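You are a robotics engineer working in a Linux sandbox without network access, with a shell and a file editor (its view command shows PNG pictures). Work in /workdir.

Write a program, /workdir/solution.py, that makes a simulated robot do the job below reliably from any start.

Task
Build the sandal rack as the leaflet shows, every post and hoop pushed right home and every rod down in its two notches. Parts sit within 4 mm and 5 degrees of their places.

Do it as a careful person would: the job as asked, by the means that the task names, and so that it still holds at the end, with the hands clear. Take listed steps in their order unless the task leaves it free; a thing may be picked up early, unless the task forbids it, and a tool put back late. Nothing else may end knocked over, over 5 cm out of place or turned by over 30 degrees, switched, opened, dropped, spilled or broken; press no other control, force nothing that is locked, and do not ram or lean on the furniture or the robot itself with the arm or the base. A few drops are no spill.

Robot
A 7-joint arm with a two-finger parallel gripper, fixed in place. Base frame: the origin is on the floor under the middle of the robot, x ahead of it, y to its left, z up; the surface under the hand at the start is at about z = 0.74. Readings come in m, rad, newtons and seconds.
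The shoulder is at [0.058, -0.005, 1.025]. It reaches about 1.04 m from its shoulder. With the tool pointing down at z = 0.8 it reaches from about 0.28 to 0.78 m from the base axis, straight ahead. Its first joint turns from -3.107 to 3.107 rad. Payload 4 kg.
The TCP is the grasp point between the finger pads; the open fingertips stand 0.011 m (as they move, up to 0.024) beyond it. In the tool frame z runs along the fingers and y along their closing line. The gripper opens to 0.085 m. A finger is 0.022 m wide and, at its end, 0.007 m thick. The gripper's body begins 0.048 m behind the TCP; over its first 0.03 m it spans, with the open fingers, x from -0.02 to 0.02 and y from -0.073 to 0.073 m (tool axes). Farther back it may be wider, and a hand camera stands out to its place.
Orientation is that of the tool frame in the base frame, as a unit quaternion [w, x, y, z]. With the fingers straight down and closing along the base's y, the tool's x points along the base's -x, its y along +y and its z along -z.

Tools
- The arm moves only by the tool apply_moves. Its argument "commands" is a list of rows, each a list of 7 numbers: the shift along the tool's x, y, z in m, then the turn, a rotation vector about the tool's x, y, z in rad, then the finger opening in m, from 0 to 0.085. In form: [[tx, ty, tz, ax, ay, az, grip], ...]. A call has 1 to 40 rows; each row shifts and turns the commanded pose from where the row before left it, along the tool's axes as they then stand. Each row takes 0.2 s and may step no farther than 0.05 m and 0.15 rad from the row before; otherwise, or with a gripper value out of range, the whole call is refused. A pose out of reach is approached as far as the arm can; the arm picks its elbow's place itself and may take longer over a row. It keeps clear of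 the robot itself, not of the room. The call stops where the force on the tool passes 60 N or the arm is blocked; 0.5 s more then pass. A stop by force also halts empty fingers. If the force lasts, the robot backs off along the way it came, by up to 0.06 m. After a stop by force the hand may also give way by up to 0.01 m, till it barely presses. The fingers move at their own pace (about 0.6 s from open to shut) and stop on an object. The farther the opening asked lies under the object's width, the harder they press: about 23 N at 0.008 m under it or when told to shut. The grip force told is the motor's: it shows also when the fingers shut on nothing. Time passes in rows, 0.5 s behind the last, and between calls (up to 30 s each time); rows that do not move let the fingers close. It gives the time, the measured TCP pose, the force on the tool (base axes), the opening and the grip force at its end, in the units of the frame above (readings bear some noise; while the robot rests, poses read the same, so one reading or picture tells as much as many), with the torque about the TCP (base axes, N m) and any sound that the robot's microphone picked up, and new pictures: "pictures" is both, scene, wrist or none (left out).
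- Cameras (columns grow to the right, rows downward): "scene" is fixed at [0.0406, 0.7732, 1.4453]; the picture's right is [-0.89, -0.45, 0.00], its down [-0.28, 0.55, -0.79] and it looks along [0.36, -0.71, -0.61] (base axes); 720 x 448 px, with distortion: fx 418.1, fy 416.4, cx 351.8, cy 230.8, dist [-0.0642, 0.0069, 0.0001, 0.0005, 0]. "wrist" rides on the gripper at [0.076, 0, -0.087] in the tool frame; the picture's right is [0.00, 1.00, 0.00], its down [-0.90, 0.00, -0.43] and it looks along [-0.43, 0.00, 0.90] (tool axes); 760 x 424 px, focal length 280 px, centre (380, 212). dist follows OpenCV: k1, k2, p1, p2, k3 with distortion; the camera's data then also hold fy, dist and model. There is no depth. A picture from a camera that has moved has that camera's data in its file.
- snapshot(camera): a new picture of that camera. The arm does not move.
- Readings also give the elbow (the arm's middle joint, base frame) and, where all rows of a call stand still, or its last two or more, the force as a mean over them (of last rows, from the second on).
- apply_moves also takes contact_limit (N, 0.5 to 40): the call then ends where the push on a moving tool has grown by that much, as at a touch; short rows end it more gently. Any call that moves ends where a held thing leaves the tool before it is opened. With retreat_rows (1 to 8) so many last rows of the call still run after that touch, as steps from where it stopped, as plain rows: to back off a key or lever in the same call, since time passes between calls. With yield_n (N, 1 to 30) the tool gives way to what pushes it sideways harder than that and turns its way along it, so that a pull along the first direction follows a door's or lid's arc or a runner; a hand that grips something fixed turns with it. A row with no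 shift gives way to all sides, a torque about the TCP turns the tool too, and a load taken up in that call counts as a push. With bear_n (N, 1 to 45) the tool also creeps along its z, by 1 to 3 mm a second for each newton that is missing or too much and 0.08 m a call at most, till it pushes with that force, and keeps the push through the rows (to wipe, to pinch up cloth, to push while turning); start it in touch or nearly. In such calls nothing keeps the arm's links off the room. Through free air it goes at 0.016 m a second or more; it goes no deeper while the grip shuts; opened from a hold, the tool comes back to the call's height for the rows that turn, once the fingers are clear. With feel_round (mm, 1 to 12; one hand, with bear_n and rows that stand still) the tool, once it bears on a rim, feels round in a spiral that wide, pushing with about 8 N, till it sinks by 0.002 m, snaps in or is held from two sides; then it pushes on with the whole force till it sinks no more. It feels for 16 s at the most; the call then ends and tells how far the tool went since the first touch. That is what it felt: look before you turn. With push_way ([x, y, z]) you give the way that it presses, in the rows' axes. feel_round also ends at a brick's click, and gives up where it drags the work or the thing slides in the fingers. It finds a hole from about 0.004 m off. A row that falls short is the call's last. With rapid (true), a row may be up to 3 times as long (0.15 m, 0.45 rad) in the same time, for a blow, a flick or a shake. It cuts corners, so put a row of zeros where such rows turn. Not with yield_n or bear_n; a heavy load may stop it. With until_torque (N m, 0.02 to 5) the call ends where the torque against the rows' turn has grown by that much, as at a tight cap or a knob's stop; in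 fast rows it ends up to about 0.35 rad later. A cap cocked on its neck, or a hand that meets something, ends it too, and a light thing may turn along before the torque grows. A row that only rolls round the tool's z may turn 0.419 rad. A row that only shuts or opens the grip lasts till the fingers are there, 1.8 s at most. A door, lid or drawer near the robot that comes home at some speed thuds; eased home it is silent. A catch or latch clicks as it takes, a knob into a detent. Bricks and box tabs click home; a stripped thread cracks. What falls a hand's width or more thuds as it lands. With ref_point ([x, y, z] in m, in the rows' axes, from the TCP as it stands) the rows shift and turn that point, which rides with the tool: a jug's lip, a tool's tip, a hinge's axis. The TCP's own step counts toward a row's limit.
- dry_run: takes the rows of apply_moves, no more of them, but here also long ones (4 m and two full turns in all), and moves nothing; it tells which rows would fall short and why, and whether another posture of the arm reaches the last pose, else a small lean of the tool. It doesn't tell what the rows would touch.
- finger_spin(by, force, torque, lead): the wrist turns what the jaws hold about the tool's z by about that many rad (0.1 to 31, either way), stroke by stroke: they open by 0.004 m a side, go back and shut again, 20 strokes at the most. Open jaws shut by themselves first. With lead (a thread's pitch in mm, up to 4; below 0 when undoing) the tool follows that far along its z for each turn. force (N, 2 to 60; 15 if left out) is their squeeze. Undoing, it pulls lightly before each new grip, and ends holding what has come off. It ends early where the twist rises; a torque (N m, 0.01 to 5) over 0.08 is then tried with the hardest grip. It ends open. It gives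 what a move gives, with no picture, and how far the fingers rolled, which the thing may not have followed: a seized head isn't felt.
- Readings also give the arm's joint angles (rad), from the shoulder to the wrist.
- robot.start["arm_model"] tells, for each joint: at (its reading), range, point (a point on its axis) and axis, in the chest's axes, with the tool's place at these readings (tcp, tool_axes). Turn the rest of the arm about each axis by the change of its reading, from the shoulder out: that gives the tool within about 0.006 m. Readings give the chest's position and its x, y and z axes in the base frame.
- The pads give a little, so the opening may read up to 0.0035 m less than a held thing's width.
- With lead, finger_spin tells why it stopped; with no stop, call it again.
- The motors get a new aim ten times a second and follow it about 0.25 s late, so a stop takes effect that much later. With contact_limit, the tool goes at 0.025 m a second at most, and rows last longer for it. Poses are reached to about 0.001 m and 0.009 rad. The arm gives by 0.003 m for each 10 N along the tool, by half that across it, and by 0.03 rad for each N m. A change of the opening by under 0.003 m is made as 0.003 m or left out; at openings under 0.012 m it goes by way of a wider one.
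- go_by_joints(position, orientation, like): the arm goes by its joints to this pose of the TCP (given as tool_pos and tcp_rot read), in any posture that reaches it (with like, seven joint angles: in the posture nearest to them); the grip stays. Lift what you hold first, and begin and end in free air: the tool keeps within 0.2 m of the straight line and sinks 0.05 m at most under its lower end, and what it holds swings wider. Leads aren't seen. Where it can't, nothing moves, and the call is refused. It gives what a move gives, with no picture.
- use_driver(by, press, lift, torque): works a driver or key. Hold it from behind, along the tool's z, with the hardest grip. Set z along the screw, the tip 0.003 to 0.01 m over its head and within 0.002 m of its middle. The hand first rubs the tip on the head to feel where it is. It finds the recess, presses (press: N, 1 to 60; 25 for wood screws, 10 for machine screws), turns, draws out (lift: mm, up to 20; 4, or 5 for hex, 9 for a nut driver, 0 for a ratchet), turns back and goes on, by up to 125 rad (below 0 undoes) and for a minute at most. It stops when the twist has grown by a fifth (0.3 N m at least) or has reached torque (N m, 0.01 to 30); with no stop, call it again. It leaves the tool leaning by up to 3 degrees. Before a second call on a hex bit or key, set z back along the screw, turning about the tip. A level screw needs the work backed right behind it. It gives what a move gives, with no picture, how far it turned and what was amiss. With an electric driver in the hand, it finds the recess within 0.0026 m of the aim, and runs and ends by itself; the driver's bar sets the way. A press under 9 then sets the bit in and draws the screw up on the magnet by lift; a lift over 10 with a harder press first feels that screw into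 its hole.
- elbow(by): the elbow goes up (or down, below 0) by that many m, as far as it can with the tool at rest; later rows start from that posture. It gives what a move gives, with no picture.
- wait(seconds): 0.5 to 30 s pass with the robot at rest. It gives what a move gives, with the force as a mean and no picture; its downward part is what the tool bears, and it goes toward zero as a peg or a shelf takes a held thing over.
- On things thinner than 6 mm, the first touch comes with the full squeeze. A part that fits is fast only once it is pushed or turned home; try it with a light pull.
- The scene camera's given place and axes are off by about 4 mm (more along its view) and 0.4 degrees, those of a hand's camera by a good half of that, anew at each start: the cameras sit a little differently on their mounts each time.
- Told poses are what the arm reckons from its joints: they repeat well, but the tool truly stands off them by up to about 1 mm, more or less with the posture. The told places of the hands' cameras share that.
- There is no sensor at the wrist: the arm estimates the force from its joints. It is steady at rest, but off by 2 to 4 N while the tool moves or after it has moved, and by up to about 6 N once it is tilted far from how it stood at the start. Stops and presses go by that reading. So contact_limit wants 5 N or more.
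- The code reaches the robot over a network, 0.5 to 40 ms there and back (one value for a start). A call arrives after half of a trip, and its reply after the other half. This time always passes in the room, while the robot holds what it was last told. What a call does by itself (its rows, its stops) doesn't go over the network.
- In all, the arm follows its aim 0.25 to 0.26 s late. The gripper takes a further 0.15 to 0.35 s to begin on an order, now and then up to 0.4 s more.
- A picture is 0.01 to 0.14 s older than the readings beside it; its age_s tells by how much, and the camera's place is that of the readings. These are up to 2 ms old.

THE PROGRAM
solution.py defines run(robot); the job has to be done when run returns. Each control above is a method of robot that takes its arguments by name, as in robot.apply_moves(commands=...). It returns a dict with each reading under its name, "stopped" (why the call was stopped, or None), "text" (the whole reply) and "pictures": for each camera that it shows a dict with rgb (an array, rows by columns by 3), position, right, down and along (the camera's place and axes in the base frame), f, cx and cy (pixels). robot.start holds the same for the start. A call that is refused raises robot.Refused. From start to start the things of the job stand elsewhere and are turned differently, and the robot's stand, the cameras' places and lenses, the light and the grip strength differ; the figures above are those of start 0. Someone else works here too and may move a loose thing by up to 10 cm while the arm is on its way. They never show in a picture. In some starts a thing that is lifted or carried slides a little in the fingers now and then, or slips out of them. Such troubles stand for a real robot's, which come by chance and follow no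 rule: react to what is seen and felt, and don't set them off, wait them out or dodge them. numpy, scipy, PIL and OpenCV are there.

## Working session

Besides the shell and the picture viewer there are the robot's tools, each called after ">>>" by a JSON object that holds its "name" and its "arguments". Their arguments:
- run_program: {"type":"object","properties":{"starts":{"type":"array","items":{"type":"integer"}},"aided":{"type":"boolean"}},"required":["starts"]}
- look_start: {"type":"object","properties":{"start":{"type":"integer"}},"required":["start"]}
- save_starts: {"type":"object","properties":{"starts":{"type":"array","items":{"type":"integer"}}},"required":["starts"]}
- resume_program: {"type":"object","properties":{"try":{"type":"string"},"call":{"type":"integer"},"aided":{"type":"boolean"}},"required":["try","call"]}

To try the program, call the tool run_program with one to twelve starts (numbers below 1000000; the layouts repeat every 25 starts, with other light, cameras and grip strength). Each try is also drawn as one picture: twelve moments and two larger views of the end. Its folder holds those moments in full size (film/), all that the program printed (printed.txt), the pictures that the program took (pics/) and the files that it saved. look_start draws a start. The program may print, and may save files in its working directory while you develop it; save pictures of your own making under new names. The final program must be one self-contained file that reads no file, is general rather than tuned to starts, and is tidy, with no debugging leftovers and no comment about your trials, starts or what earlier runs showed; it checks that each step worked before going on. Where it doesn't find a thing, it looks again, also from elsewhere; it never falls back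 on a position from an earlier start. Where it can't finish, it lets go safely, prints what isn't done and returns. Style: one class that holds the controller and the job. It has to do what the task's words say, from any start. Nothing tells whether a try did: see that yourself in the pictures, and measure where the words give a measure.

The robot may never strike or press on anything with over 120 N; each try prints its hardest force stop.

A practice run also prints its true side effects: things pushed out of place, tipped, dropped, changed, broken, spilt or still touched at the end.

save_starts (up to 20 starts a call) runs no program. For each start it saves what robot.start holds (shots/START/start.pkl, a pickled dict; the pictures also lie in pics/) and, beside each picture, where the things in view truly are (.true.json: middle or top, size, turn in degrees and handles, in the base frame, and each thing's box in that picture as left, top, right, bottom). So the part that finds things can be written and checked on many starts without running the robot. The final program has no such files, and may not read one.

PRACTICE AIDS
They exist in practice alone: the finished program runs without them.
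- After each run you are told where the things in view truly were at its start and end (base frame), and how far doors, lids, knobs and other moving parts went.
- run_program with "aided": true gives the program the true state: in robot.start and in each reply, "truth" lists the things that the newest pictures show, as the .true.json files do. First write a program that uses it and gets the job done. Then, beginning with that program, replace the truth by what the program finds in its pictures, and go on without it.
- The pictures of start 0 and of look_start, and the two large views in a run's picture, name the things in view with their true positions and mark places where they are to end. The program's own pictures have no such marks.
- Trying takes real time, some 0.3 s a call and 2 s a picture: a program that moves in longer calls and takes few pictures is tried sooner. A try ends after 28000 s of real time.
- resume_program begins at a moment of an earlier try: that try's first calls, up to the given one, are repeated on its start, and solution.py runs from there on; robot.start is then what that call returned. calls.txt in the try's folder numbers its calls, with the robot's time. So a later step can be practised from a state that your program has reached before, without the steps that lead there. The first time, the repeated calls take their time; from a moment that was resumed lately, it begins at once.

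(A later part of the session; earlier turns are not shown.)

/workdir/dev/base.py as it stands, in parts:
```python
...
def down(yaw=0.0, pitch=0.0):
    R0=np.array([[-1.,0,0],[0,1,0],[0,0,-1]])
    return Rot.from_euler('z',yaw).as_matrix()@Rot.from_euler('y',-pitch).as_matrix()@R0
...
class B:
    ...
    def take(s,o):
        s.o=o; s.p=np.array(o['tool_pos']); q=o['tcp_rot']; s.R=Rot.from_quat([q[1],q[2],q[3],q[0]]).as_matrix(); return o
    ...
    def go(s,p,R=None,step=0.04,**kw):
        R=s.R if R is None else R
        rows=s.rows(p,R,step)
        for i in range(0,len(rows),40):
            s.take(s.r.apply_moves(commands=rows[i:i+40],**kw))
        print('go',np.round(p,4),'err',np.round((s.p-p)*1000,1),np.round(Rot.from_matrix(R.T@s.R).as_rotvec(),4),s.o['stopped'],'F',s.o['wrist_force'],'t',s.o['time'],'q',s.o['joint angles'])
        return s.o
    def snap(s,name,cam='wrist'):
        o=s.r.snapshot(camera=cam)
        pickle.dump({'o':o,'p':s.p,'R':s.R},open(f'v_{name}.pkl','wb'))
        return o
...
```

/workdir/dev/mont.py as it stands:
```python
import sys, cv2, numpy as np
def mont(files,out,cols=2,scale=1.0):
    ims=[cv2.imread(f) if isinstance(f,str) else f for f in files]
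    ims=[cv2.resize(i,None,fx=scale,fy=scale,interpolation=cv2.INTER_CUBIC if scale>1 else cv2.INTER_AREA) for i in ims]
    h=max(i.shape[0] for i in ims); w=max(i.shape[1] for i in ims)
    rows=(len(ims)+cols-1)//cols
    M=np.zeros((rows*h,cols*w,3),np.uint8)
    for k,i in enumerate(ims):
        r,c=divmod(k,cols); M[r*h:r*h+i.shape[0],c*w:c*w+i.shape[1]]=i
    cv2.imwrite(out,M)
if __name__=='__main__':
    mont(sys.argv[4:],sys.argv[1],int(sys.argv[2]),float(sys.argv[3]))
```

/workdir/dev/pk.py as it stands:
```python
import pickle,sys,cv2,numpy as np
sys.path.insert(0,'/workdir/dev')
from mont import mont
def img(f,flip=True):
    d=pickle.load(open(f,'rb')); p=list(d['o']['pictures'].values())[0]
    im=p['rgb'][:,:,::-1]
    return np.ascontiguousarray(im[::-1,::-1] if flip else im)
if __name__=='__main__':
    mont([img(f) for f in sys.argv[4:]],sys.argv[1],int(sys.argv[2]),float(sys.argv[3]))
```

View /workdir/runs/004_start0/film.png

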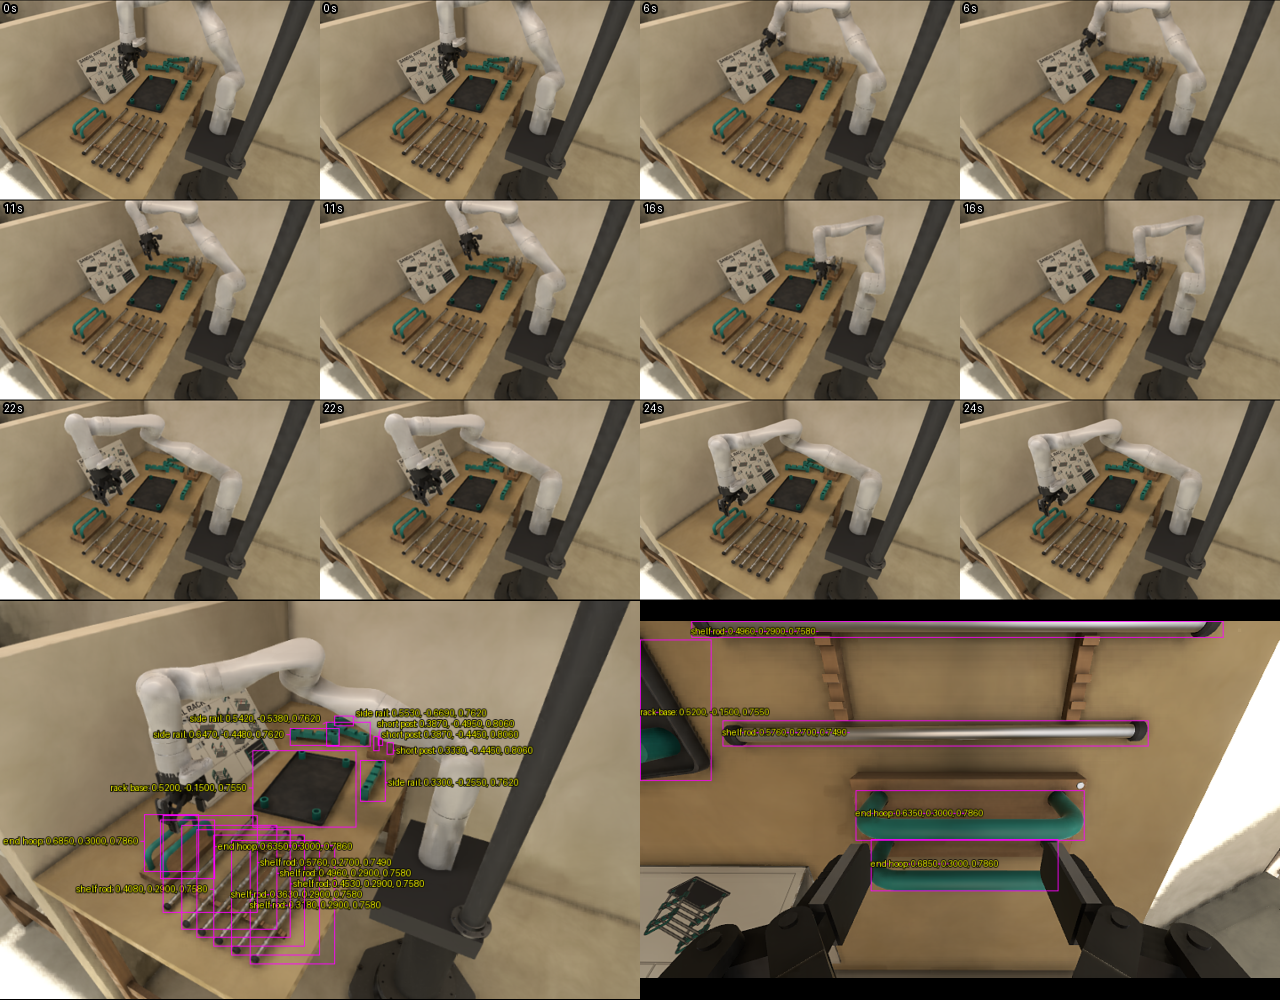

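```bash
cd /workdir
cat dev/base.py > solution.py; cat >> solution.py <<'E'
def quat(R):
    q=Rot.from_matrix(R).as_quat(); return [float(q[3]),*map(float,q[:3])]
def run(robot):
    b=B(robot)
    D=np.radians
    t=time.time()
    o=b.take(robot.go_by_joints(position=[0.5,-0.1,1.05],orientation=quat(down(np.pi)),like=[-0.2,0.4,0,1.4,0,1.3,0]))
    print(o['text'],time.time()-t)
    b.go([0.56,-0.15,1.0],down(np.pi)); t=time.time(); b.snap('c0'); print('snap',time.time()-t)
    # does a zero row keep the pose?
    for k in range(3):
        t=time.time()
        o=b.take(robot.apply_moves(commands=[[0,0,0,0,0,0,0.085]])); print('zero',o['tool_pos'],o['tcp_rot'],o['joint angles'],o['wrist_force'],time.time()-t)
    for k in range(6):
        o=b.take(robot.apply_moves(commands=[[0.0003,0,0,0,0,0,0.085]],pictures='wrist')); w=o['pictures']['wrist']; print('x',o['tool_pos'],o['tcp_rot'],o['joint angles'],w['position'],w['right'],w['along'])
    for k in range(6):
        o=b.take(robot.apply_moves(commands=[[0,0,0,0,0,0.002,0.085]],pictures='wrist')); w=o['pictures']['wrist']; print('rz',o['tool_pos'],o['tcp_rot'],o['joint angles'],w['position'],w['right'],w['along'])
    C=np.array([0.52,-0.15,0])
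    for i,(yaw,h) in enumerate(((120,0.98),(60,0.98),(180,0.9),(240,0.98),(290,0.98))):
        R=down(D(yaw))
        b.go(C+[0,0,h]+R[:,0]*0.0,R); b.snap(f'c{i+1}')
    b.go([0.45,-0.2,0.95],down(D(180)))
    # sockets, close
    b.go([0.58,0.02,0.83],down(D(180))); b.snap('s0')
    b.go([0.58,0.02,0.83],down(D(90))); b.snap('s1')
    b.go([0.58,0.02,0.83],down(D(180)))
    b.go([0.58,0.02,0.83],down(D(270))); b.snap('s2')
    b.go([0.45,-0.2,0.92],down(D(180)))
    b.go([0.31,-0.255,0.83],down(D(184))); b.snap('r0')
    b.go([0.37,-0.255,0.82],down(D(184),D(25))); b.snap('r1')
    b.go([0.33,-0.255,0.85],down(D(274))); b.snap('r2')
    b.go([0.36,-0.3,0.96],down(D(180)))
    b.go([0.36,-0.52,0.96],down(D(180))); b.snap('p0')
    b.go([0.387,-0.445,0.90],down(D(180))); b.snap('p1')
    b.go([0.387,-0.445,0.90],down(D(90))); b.snap('p2')
    b.go([0.36,-0.50,0.96],down(D(90))); b.snap('p3')
    b.go([0.45,-0.42,1.1],down(D(135))); b.snap('far0')
    b.go([0.45,-0.42,1.1],down(D(45))); b.snap('far1')
    b.go([0.45,0,1.1],down(D(150)))
    b.go([0.45,0.3,1.1],down(D(180))); b.snap('rods0')
    b.go([0.63,0.3,0.88],down(D(180))); b.snap('h0')
    b.go([0.635,0.3,0.90],down(D(270))); b.snap('h1')
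    b.go([0.60,0.28,0.86],down(D(330),D(20))); b.snap('h2')
    b.go([0.41,0.29,0.95],down(D(270))); b.snap('rods1')
    b.go([0.41,0.29,0.85],down(D(180))); b.snap('rods2')
E
```

```text
(no output)
```

>>> {"name": "run_program", "arguments": {"starts": [0], "aided": true}}

```text
start 0: the program ran to its end; ended at 97 s after 69 calls; force stops 0; side effects: none; picture: runs/005_start0/film.png
truly, at the start (base frame, m): rack base middle [0.52, -0.15, 0.755], turned -83.0 degrees; short post middle [0.333, -0.445, 0.806], turned -90.0 degrees; short post middle [0.333, -0.495, 0.806], turned -90.0 degrees; short post middle [0.333, -0.545, 0.806], turned -90.0 degrees; short post middle [0.333, -0.595, 0.806], turned -90.0 degrees; side rail middle [0.33, -0.255, 0.762], turned 4.0 degrees; side rail middle [0.647, -0.448, 0.762], turned 104.0 degrees; shelf rod middle [0.318, 0.29, 0.758], turned -90.0 degrees; shelf rod middle [0.363, 0.29, 0.758], turned -90.0 degrees; shelf rod middle [0.408, 0.29, 0.758], turned -90.0 degrees; short post middle [0.387, -0.445, 0.806], turned -90.0 degrees; short post middle [0.387, -0.495, 0.806], turned -90.0 degrees; short post middle [0.387, -0.545, 0.806], turned -90.0 degrees; short post middle [0.387, -0.595, 0.806], turned -90.0 degrees; side rail middle [0.542, -0.538, 0.762], turned -101.0 degrees; side rail middle [0.553, -0.669, 0.762], turned 127.0 degrees
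truly, at the end (base frame, m): rack base middle [0.52, -0.15, 0.755], turned -83.0 degrees; short post middle [0.333, -0.445, 0.806], turned -90.0 degrees; short post middle [0.333, -0.495, 0.806], turned -90.0 degrees; short post middle [0.333, -0.545, 0.806], turned -90.0 degrees; short post middle [0.333, -0.595, 0.806], turned -90.0 degrees; side rail middle [0.33, -0.255, 0.762], turned 4.0 degrees; side rail middle [0.647, -0.448, 0.762], turned 104.0 degrees; shelf rod middle [0.318, 0.29, 0.758], turned -90.0 degrees; shelf rod middle [0.363, 0.29, 0.758], turned -90.0 degrees; shelf rod middle [0.408, 0.29, 0.758], turned -90.0 degrees; short post middle [0.387, -0.445, 0.806], turned -90.0 degrees; short post middle [0.387, -0.495, 0.806], turned -90.0 degrees; short post middle [0.387, -0.545, 0.806], turned -90.0 degrees; short post middle [0.387, -0.595, 0.806], turned -90.0 degrees; side rail middle [0.542, -0.538, 0.762], turned -101.0 degrees; side rail middle [0.553, -0.669, 0.762], turned 127.0 degrees
.0, -0.8] t 53.6 q [-0.972, 0.473, -0.225, 2.098, 0.182, 0.59, 0.689]
go [ 0.37  -0.255  0.82 ] err [0.4 0.1 0.5] [-0.011   0.0004  0.0006] None F [-1.6, -0.3, -0.3] t 54.9 q [-0.565, 0.761, -0.096, 1.634, 0.328, 1.147, 0.361]
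go [ 0.33  -0.255  0.85 ] err [ 0.  -0.4  0.2] [ 0.0012  0.0071 -0.0037] None F [1.0, 0.9, 0.6] t 58.3 q [-1.243, 0.538, -0.665, 2.018, 0.475, 0.749, 1.934]
go [ 0.36 -0.3   0.96] err [ 0.3  0.7 -0.5] [-0.006  0.     0.006] None F [0.8, 0.5, -1.8] t 61.6 q [-1.019, 0.38, -0.323, 1.703, 0.138, 1.079, 0.648]
go [ 0.36 -0.52  0.96] err [ 1.3 -0.1 -0.8] [ 0.002 -0.002 -0.   ] None F [1.7, 0.5, -0.5] t 64.0 q [-1.147, 0.785, -0.232, 0.979, 0.166, 1.396, 0.951]
go [ 0.387 -0.445  0.9  ] err [-1.3 -0.7 -0.5] [ 0.002 -0.    -0.   ] None F [1.9, 0.8, 0.9] t 65.9 q [-1.07, 0.714, -0.232, 1.321, 0.168, 1.126, 0.819]
go [ 0.387 -0.445  0.9  ] err [ 0.2  0.3 -0.1] [ 0.0014  0.0014 -0.    ] None F [0.1, 0.3, 0.0] t 69.3 q [-0.853, 0.695, 0.157, 1.337, -0.115, 1.119, -0.546]
go [ 0.36 -0.5   0.96] err [0.8 0.2 1. ] [ 0.0028 -0.     -0.0028] None F [0.2, 0.6, 0.0] t 71.1 q [-0.951, 0.717, 0.171, 1.086, -0.117, 1.346, -0.463]
go [ 0.45 -0.42  1.1 ] err [ 1.   0.6 -1.2] [-0.0041 -0.0048 -0.004 ] None F [0.3, -0.6, 0.0] t 73.2 q [-0.815, 0.684, 0.014, 0.703, -0.003, 1.759, 0.042]
go [ 0.45 -0.42  1.1 ] err [-0.1 -0.8  0.1] [0.0011 0.0026 0.0058] None F [1.5, 0.7, -0.3] t 77.3 q [-0.726, 0.677, 0.274, 0.719, -0.171, 1.758, -1.454]
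go [0.45 0.   1.1 ] err [-1.9  0.9  0.7] [0.001  0.0039 0.0003] None F [1.2, 0.1, -0.4] t 81.0 q [-0.166, 0.185, -0.208, 1.48, 0.04, 1.477, -0.565]
go [0.45 0.3  1.1 ] err [-0.7  0.   0.4] [ 0.     0.002 -0.   ] None F [1.1, 0.4, -0.1] t 83.2 q [0.4, 0.473, -0.461, 1.115, 0.206, 1.595, -0.81]
go [0.63 0.3  0.88] err [0.  0.4 0.1] [ 0.006 -0.004 -0.   ] None F [-0.1, -0.8, 0.4] t 85.4 q [0.342, 0.977, -0.38, 0.88, 0.316, 1.332, -0.639]
go [0.635 0.3   0.9  ] err [-0.5  0.4 -0.8] [-0.0071 -0.0042 -0.0028] None F [0.4, -1.1, -1.2] t 88.7 q [0.265, 1.023, -0.67, 0.822, 0.571, 1.433, 0.833]
go [0.6  0.28 0.86] err [ 0.2 -0.4  1.6] [ 0.001   0.0035 -0.0003] None F [2.4, 0.2, -0.2] t 91.2 q [0.279, 0.899, -0.7, 1.349, 0.979, 1.143, 1.393]
go [0.41 0.29 0.95] err [-0.7  0.  -0.9] [-0.0057  0.      0.0057] None F [0.6, 1.4, -1.2] t 93.8 q [0.206, 0.546, -0.754, 1.613, 0.405, 1.141, 0.508]
go [0.41 0.29 0.85] err [-0.8  0.7 -0.9] [ 0.004 -0.01  -0.002] None F [2.0, -0.5, 1.4] t 97.1 q [0.494, 0.602, -0.286, 1.752, 0.208, 0.822, -0.873]
```

```bash
cd /workdir; head -40 runs/005_start0/printed.txt | cut -c1-220;  python3 dev/pk.py pics/parts.png 3 0.85 runs/005_start0/v_{s0,r0,r1,r2,p0,p1,p3,far0,far1,h0,h1,h2,rods0,rods1,rods2}.pkl
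```

```text
time: 7.7
tool_pos: [0.4998, -0.0999, 1.0501]
tcp_rot: [-0.002, 1.0, 0.0, 0.0]
wrist_force: [0.9, 1.5, 0.7]
torque: [-0.26, 0.2, 0.19]
finger_gap: 0.0851
gripper_force: 0.1
joint angles: [-0.351, 0.354, -0.18, 1.415, 0.061, 1.377, 0.171]
elbow: [0.1939, -0.0551, 1.42]
chest position: [0.0001, 0.0001, 1.0248]
chest axes: [[1.0, 0.0, 0.0], [0.0, 1.0, 0.0], [0.0, 0.0, 1.0]] 3.6747024059295654
go [ 0.56 -0.15  1.  ] err [ 1.  -0.5  0.2] [-0.004  0.    -0.002] None F [-0.2, -0.1, -0.1] t 8.8 q [-0.379, 0.552, -0.15, 1.264, 0.084, 1.333, 0.23]
snap 0.553962230682373
zero [0.5603, -0.1502, 1.0005] [0.003, 1.0, 0.001, 0.001] [-0.377, 0.548, -0.15, 1.269, 0.086, 1.328, 0.23] [-0.5, 0.1, 0.0] 0.39632749557495117
zero [0.5604, -0.1501, 1.0007] [0.003, 1.0, 0.001, 0.001] [-0.377, 0.548, -0.15, 1.269, 0.086, 1.328, 0.23] [-0.2, 0.1, 0.0] 0.37154603004455566
zero [0.5604, -0.1501, 1.0006] [0.003, 1.0, 0.001, 0.001] [-0.377, 0.548, -0.15, 1.269, 0.086, 1.328, 0.23] [-0.4, 0.1, 0.0] 0.3922457695007324
x [0.5604, -0.1501, 1.0006] [0.003, 1.0, 0.001, 0.001] [-0.377, 0.548, -0.15, 1.269, 0.086, 1.328, 0.23] [ 0.6365 -0.1495  1.0877] [ 0.002  -1.      0.0052] [-0.4288 -0.0056 -0.9034]
x [0.5604, -0.1501, 1.0006] [0.003, 1.0, 0.001, 0.001] [-0.377, 0.548, -0.15, 1.269, 0.086, 1.328, 0.23] [ 0.6365 -0.1495  1.0878] [ 0.002  -1.      0.0053] [-0.4287 -0.0056 -0.9034]
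x [0.5604, -0.1501, 1.0006] [0.003, 1.0, 0.001, 0.001] [-0.377, 0.548, -0.15, 1.269, 0.086, 1.328, 0.23] [ 0.6365 -0.1495  1.0878] [ 0.002  -1.      0.0053] [-0.4287 -0.0056 -0.9034]
x [0.5612, -0.1503, 0.9995] [0.003, 1.0, 0.001, 0.0] [-0.377, 0.552, -0.15, 1.267, 0.086, 1.328, 0.23] [ 0.6372 -0.1499  1.0867] [ 0.0019 -1.      0.0052] [-0.4291 -0.0056 -0.9033]
x [0.5611, -0.1503, 0.9999] [0.003, 1.0, 0.001, 0.001] [-0.377, 0.552, -0.15, 1.267, 0.086, 1.328, 0.23] [ 0.6371 -0.1499  1.0871] [ 0.0019 -1.      0.0054] [-0.4285 -0.0057 -0.9035]
x [0.5622, -0.1499, 1.0] [0.003, 1.0, 0.001, 0.001] [-0.375, 0.553, -0.15, 1.264, 0.086, 1.33, 0.229] [ 0.6383 -0.1491  1.0872] [ 0.0017 -1.      0.0055] [-0.4289 -0.0057 -0.9034]
rz [0.5621, -0.15, 0.9999] [0.003, 1.0, 0.001, 0.001] [-0.375, 0.553, -0.15, 1.264, 0.086, 1.33, 0.229] [ 0.6382 -0.1493  1.0872] [ 0.0014 -1.      0.0055] [-0.4289 -0.0056 -0.9033]
rz [0.5621, -0.15, 1.0] [0.003, 1.0, 0.001, 0.001] [-0.375, 0.553, -0.15, 1.264, 0.086, 1.33, 0.229] [ 0.6382 -0.1492  1.0873] [ 0.0015 -1.      0.0055] [-0.4288 -0.0056 -0.9034]
rz [0.5621, -0.1499, 1.0] [0.003, 1.0, -0.004, 0.001] [-0.374, 0.553, -0.148, 1.264, 0.084, 1.33, 0.22] [ 0.6381 -0.1499  1.0872] [-0.0066 -1.      0.0051] [-0.4285 -0.0019 -0.9035]
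rz [0.5621, -0.1499, 1.0] [0.003, 1.0, -0.004, 0.001] [-0.374, 0.553, -0.148, 1.264, 0.084, 1.33, 0.22] [ 0.6381 -0.15    1.0872] [-0.0065 -1.      0.0051] [-0.4285 -0.0019 -0.9035]
rz [0.5621, -0.1499, 1.0] [0.003, 1.0, -0.004, 0.001] [-0.374, 0.553, -0.148, 1.264, 0.084, 1.33, 0.22] [ 0.6381 -0.15    1.0872] [-0.0065 -1.      0.0051] [-0.4285 -0.0019 -0.9035]
rz [0.5621, -0.1499, 1.0] [0.003, 1.0, -0.004, 0.001] [-0.374, 0.553, -0.148, 1.264, 0.084, 1.33, 0.22] [ 0.6381 -0.15    1.0872] [-0.0065 -1.      0.0051] [-0.4285 -0.0019 -0.9035]
go [ 0.52 -0.15  0.98] err [-0.3  0.1  1.2] [0.001  0.0017 0.0045] None F [1.6, 0.8, 0.9] t 21.9 q [-0.255, 0.463, 0.098, 1.468, -0.047, 1.211, -0.693]
go [ 0.52 -0.15  0.98] err [-0.2  0.3 -0.4] [-0.0069 -0.004  -0.    ] None F [0.8, -0.5, 0.2] t 24.2 q [-0.099, 0.478, 0.346, 1.47, -0.169, 1.229, -1.628]
go [ 0.52 -0.15  0.9 ] err [-0.2  0.  -0.4] [-0.006 -0.002 -0.   ] None F [1.4, -0.1, 0.6] t 28.3 q [-0.428, 0.564, -0.175, 1.597, 0.119, 0.99, 0.215]
go [ 0.52 -0.15  0.98] err [-0.4 -1.   0.5] [-0.002   0.0035 -0.0045] None F [0.2, 0.3, -0.5] t 30.7 q [-0.606, 0.508, -0.45, 1.456, 0.223, 1.227, 1.182]
go [ 0.52 -0.15  0.98] err [-0.1  0.6 -1.1] [ 0.0016 -0.0011  0.0009] None F [1.1, 0.8, -0.7] t 32.8 q [-0.724, 0.562, -0.675, 1.447, 0.358, 1.262, 1.934]
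go [ 0.45 -0.2   0.95] err [-0.1  0.1  0.6] [0.004 0.002 0.004] None F [0.9, 0.4, 0.4] t 36.5 q [-0.614, 0.41, -0.19, 1.672, 0.082, 1.066, 0.396]
go [0.58 0.02 0.83] err [-1.   0.8 -1.3] [-0.    -0.002  0.002] None F [0.6, -0.7, -0.1] t 38.6 q [-0.075, 0.737, -0.187, 1.539, 0.161, 0.883, -0.168]
go [0.58 0.02 0.83] err [ 0.3 -0.6  1.1] [ 0.0042 -0.0014 -0.0057] None F [0.7, 0.7, -1.0] t 42.0 q [0.182, 0.724, 0.246, 1.552, -0.211, 0.888, -1.428]
go [0.58 0.02 0.83] err [ 0.4 -0.8 -0.2] [-0.004  0.002 -0.   ] None F [-0.5, 0.9, -1.2] t 45.3 q [-0.073, 0.737, -0.183, 1.536, 0.164, 0.883, -0.168]
go [0.58 0.02 0.83] err [ 0.3  0.9 -0.4] [-0.     -0.0028 -0.    ] None F [1.1, 0.0, 0.0] t 48.6 q [-0.309, 0.82, -0.609, 1.524, 0.534, 0.969, 1.112]
go [ 0.45 -0.2   0.92] err [ 0.  -0.7 -0.2] [ 0.008 -0.002  0.004] None F [1.8, 1.6, -0.8] t 51.9 q [-0.665, 0.459, -0.262, 1.717, 0.131, 0.986, 0.353]
go [ 0.31  -0.255  0.83 ] err [ 0.  -0.8  0. ] [ 0.002   0.0001 -0.0002] None F [1.4, 1.0, -0.8] t 53.6 q [-0.972, 0.473, -0.225, 2.098, 0.182, 0.59, 0.689]
```

View /workdir/pics/parts.png

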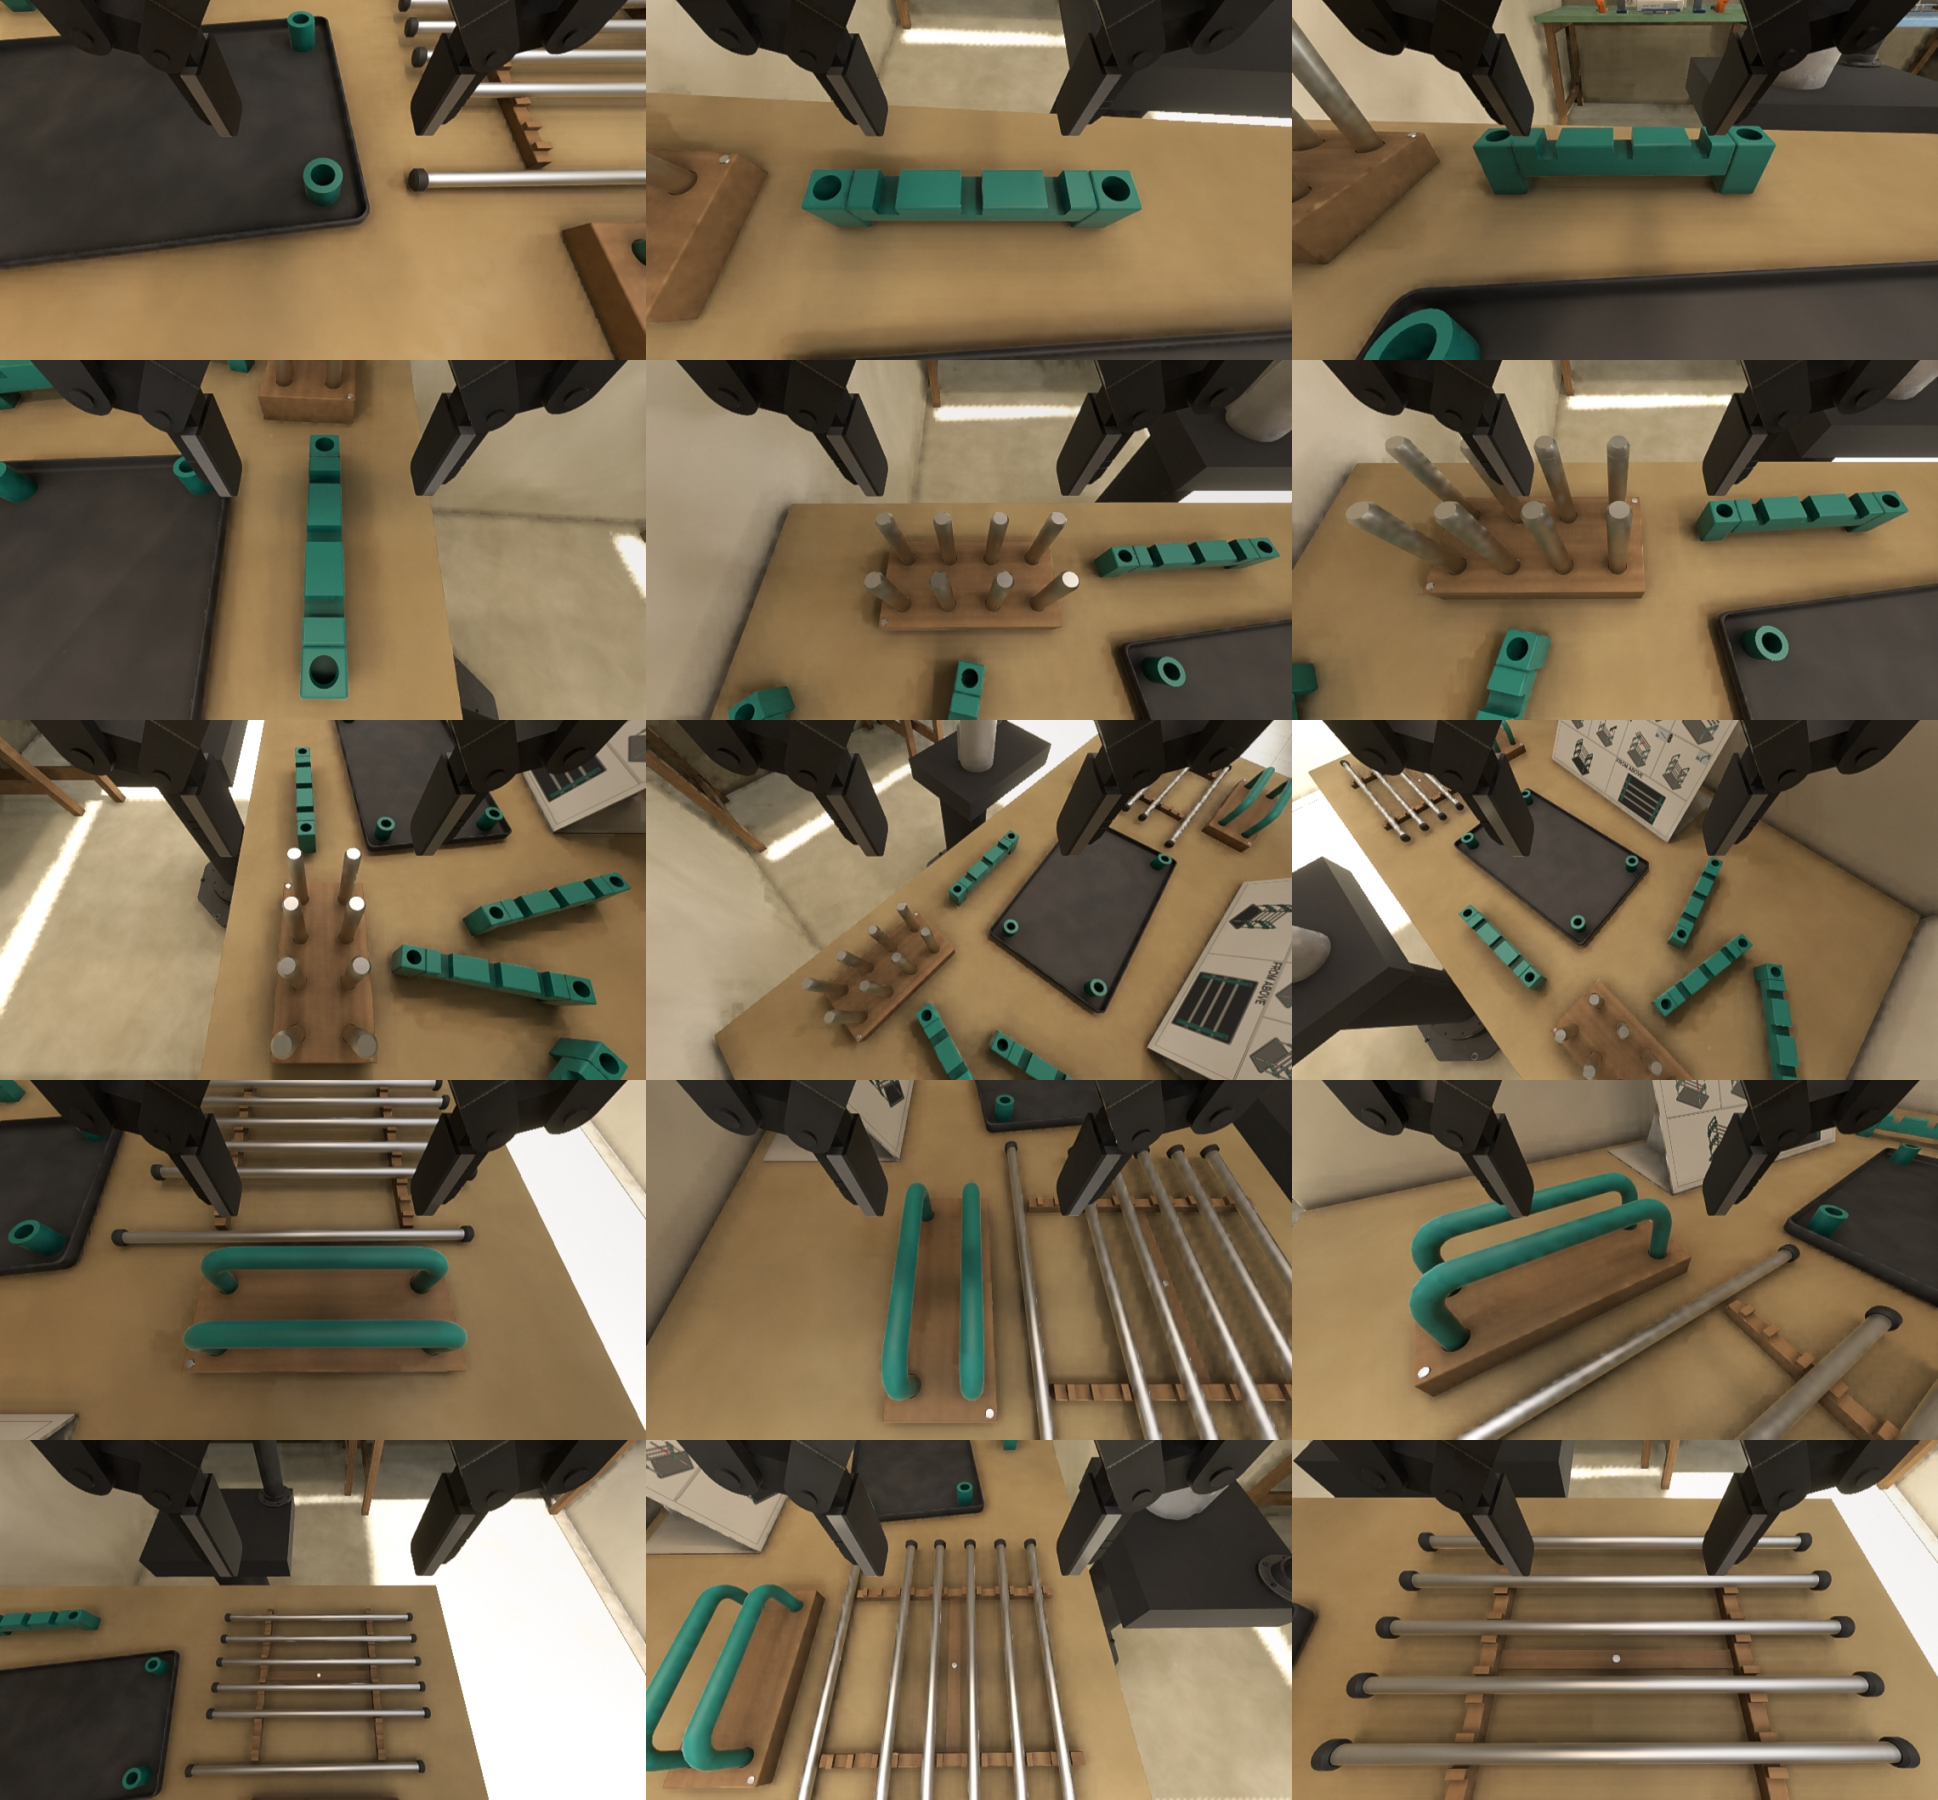

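```bash
cd /workdir; cat > dev/v1.py <<'E'
import pickle,cv2,numpy as np,sys
sys.path.insert(0,'/workdir/dev')
from mont import mont
from scipy.spatial.transform import Rotation as Rot
from scipy.optimize import least_squares
class V:
    def __init__(s,f):
        d=pickle.load(open(f,'rb')); w=d['o']['pictures']['wrist']; s.d=d
        s.rgb=w['rgb']; s.c=np.array(w['position']); M=np.array([w['right'],w['down'],w['along']]).T
        s.M=Rot.from_matrix(M).as_matrix(); s.f=w['f']; s.cc=np.array([w['cx'],w['cy']])
        s.im=s.rgb.astype(np.float32)
    def proj(s,X,cal):
        Y=((X-s.c)@s.M-cal[:3])@Rot.from_rotvec(cal[3:6]).as_matrix()
        u=Y[...,:2]/Y[...,2:]
        if len(cal)>6: u=u*(1+cal[6]+cal[7]*(u**2).sum(-1,keepdims=True))
        return u*s.f+s.cc+(cal[8:10] if len(cal)>8 else 0)
    def samp(s,uv,im=None):
        uv=uv.astype(np.float32)
        return cv2.remap(s.im if im is None else im,uv[...,0],uv[...,1],cv2.INTER_CUBIC)
    def rect(s,c,yaw,w,h,res,cal):
        a=np.arange(-w/2,w/2+1e-9,res); b=np.arange(-h/2,h/2+1e-9,res)
        A,B=np.meshgrid(a,b); e=np.array([np.cos(yaw),np.sin(yaw),0]); n=np.array([-e[1],e[0],0])
        return np.clip(s.samp(s.proj(np.array(c)+A[...,None]*e+B[...,None]*n,cal)),0,255).astype(np.uint8)
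E
cat > dev/t1.py <<'E'
from v1 import *
np.set_printoptions(suppress=True,precision=4,linewidth=160)
names='c0 c1 c2 c3 c4 c5 s0 s1 s2 p0 p1 p3 far0 far1'.split()
Vs=[V(f'/workdir/runs/005_start0/v_{n}.pkl') for n in names]
for v in Vs:
    R=v.d['R'];print(R.T@(v.c-v.d['p']),Rot.from_matrix(R.T@v.M).as_rotvec())
def socks(th):
    x,y,yaw,z,a,b=th[:6]; e=np.array([np.cos(yaw),np.sin(yaw),0]); n=np.array([-e[1],e[0],0])
    return np.array([[x,y,z]+i*a*e+j*b*n for i in(-1,1) for j in(-1,1)])
th=np.array([0.52,-0.15,np.radians(-83),0.771,0.165,0.085,0.013,0.0083]); cal=np.zeros(10)
ang=np.linspace(0,2*np.pi,32,endpoint=False); ring=np.c_[np.cos(ang),np.sin(ang),0*ang]
for it,w in enumerate((7,3,2,2)):
    obs=[]
    for v in Vs:
        for k,S in enumerate(socks(th)):
            uc=v.proj(S,cal)
            if not(15<uc[0]<745 and 15<uc[1]<409): continue
            px=v.samp(v.proj(S+ring*0.0107,cal)[None])[0]
            fr=np.mean(px[:,1]>px[:,0]*1.2)
            if fr<(0.3 if it==0 else 0.97): continue
            for ri,sg in((6,-1),(7,1)):
                if it==0 and ri==7: continue
                u=v.proj(S+ring*th[ri],cal); t=np.roll(u,-1,0)-np.roll(u,1,0); n=np.c_[t[:,1],-t[:,0]]; n/=np.linalg.norm(n,axis=1)[:,None]; n*=np.sign(((u-uc)*n).sum(1))[:,None]
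                ss=np.arange(-w,w+.01,0.25); P=v.samp(u[:,None]+ss[None,:,None]*n[:,None])[...,1]
                g=sg*np.gradient(cv2.GaussianBlur(P,(9,1),2),axis=1); j=g[:,1:-1].argmax(1)+1; i=np.arange(32)
                a,b,c=g[i,j-1],g[i,j],g[i,j+1]; off=ss[j]+0.25*np.clip(0.5*(a-c)/(a-2*b+c-1e-9),-1,1)
                obs.append((v,k,ri,u+off[:,None]*n,n))
    for nc in ((6,) if it<3 else (10,7,6)):
        def res(p):
            S=socks(p); c=np.r_[p[8:],np.zeros(10-nc)]
            return np.concatenate([((v.proj(S[k]+ring*p[ri],c)-m)*n).sum(1) for v,k,ri,m,n in obs]+[p[8:11]/0.003*0.3,[(p[7]-0.0083)*10]])
        r=least_squares(res,np.r_[th,cal[:nc]],loss='soft_l1',f_scale=0.3,x_scale='jac')
        th=r.x[:8]; cal=np.r_[r.x[8:],np.zeros(10-nc)]
        print(it,len(obs),np.median(abs(r.fun)),th*1000,cal*1000)
for i,(v,k,ri,m,n) in enumerate(obs):
    if ri==6: print(names[Vs.index(v)],k,np.linalg.lstsq(np.c_[n,np.ones(32)],r.fun[i*32:i*32+32],rcond=None)[0],end=' | ')
np.save('/workdir/dev/cal0.npy',cal)
ims=[]
for n in('r0','r2'):
    v=V(f'/workdir/runs/005_start0/v_{n}.pkl'); im=v.rect([0.33,-0.255,0.784],np.radians(94),0.22,0.06,0.000125,cal)[:,:,::-1].copy()
    for x in range(0,221,5): cv2.line(im,(x*8,0),(x*8,10+10*(x%10==0)),(255,255,255)); 
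    for x in range(0,221,10): cv2.putText(im,str(x-110),(x*8-10,35),0,0.4,(255,255,255))
    for y in range(0,61,5): cv2.line(im,(0,y*8),(15,y*8),(255,255,255))
    ims.append(im)
mont(ims,'/workdir/pics/a.png',1)
E
cd dev; python3 t1.py
```

```text
[ 0.0761 -0.0001 -0.0874] [-0.3488 -0.3491  1.5426]
[ 0.0759 -0.0002 -0.0871] [-0.3489 -0.3487  1.5422]
[ 0.0755 -0.0001 -0.0873] [-0.3469 -0.3488  1.5421]
[ 0.0758 -0.0001 -0.0875] [-0.3477 -0.3478  1.5422]
[ 0.0758  0.     -0.0873] [-0.3497 -0.3478  1.5424]
[ 0.0754  0.0002 -0.0876] [-0.3482 -0.3482  1.5403]
[ 0.0758  0.0001 -0.0871] [-0.3478 -0.3476  1.5412]
[ 0.0757 -0.     -0.087 ] [-0.3479 -0.3496  1.5423]
[ 0.0756  0.0002 -0.0875] [-0.3484 -0.3473  1.5428]
[ 0.0762  0.0001 -0.0873] [-0.348  -0.3475  1.5428]
[ 0.0762  0.0001 -0.0871] [-0.3488 -0.3488  1.5426]
[ 0.0756 -0.0008 -0.087 ] [-0.3485 -0.3481  1.5415]
[ 0.0761 -0.0002 -0.0871] [-0.3487 -0.3484  1.5436]
[ 0.0752  0.     -0.0872] [-0.3475 -0.3502  1.5408]
0 36 0.6396411988833921 [  520.1216  -150.1268 -1446.0142   735.7522   161.6942    85.8226    12.9429     8.3   ] [  1.3408 -16.2476  32.6386   1.6001   0.5035  -0.2287   0.       0.       0.       0.    ]
1 66 0.34016798106689783 [  520.1397  -150.1693 -1447.7764   753.7361   160.8594    85.4518    13.1775     7.8849] [ 1.5929 -9.1748 17.8548  0.8756 -0.1535  2.1004  0.      0.      0.      0.    ]
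2 64 0.19076198091007657 [  520.179   -150.2188 -1448.6435   771.7688   160.3658    85.1857    13.1813     7.8693] [ 1.7249 -2.102   2.3907 -0.7077 -0.4106  3.0082  0.      0.      0.      0.    ]
3 64 0.1515573270134178 [  520.2391  -150.2339 -1449.3485   774.9417   160.0775    84.9981    13.1855     7.9101] [   1.8372   -1.2441    0.082    -0.7989   -1.9209    3.4455   -0.0134   -0.0751 -453.5065 -390.3754]
3 64 0.15491382287016298 [  520.2281  -150.258  -1449.0882   777.1274   160.0765    85.043     13.1863     7.9115] [ 1.9475 -0.248  -1.9501 -1.8304 -0.9624  3.245  -0.2843  0.      0.      0.    ]
3 64 0.1548689882780952 [  520.2253  -150.2569 -1449.0808   776.9223   160.0726    85.0435    13.1868     7.9115] [ 1.9506 -0.3424 -1.8275 -1.8605 -0.9735  3.232   0.      0.      0.      0.    ]
c0 1 [ 0.1008  0.1344 -0.0469] | c0 2 [ 0.1374  0.0274 -0.1349] | c0 3 [ 0.1611  0.1513 -0.0391] | c1 0 [ 0.1859  0.1878 -0.133 ] | c1 1 [ 0.136   0.2165 -0.1369] | c1 2 [ 0.1418  0.1607 -0.0276] | c2 0 [-0.0337  0.0205 -0.0889] | c2 1 [ 0.0204 -0.0738 -0.1349] | c2 3 [-0.1719 -0.1597  0.021 ] | c3 1 [ 0.0522 -0.0539  0.0332] | c3 2 [ 0.0336 -0.3651 -0.0833] | c3 3 [-0.1524 -0.0881  0.0754] | c4 0 [-0.3134  0.0272  0.0014] | c4 2 [ 0.2276  0.0859 -0.0854] | c4 3 [ 0.0104  0.0346 -0.0574] | c5 2 [ 0.1345  0.0487 -0.0386] | c5 3 [ 0.0343 -0.1045 -0.0907] | s0 0 [ 0.3207 -0.2779 -0.4306] | s0 1 [0.1539 0.0634 0.1843] | s1 0 [-0.3039  0.0253 -0.0976] | s1 1 [-0.239  -0.0991  0.0985] | s2 0 [ 0.1351  0.3168 -0.0504] | s2 1 [-0.1669  0.0765 -0.0184] | p0 2 [-0.2102 -0.2929  0.1378] | p1 2 [-0.0405  0.0194  0.1106] | p3 2 [ 0.0647 -0.0677 -0.0137] | p3 3 [ 0.0581 -0.0852 -0.0526] | far0 2 [ 0.1202  0.1828 -0.0707] | far0 3 [-0.0982  0.0241 -0.0176] | far1 0 [-0.0469  0.0721 -0.0456] | far1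 2 [ 0.1062  0.0335 -0.0662] | far1 3 [ 0.0705 -0.0775 -0.0659] | 
```

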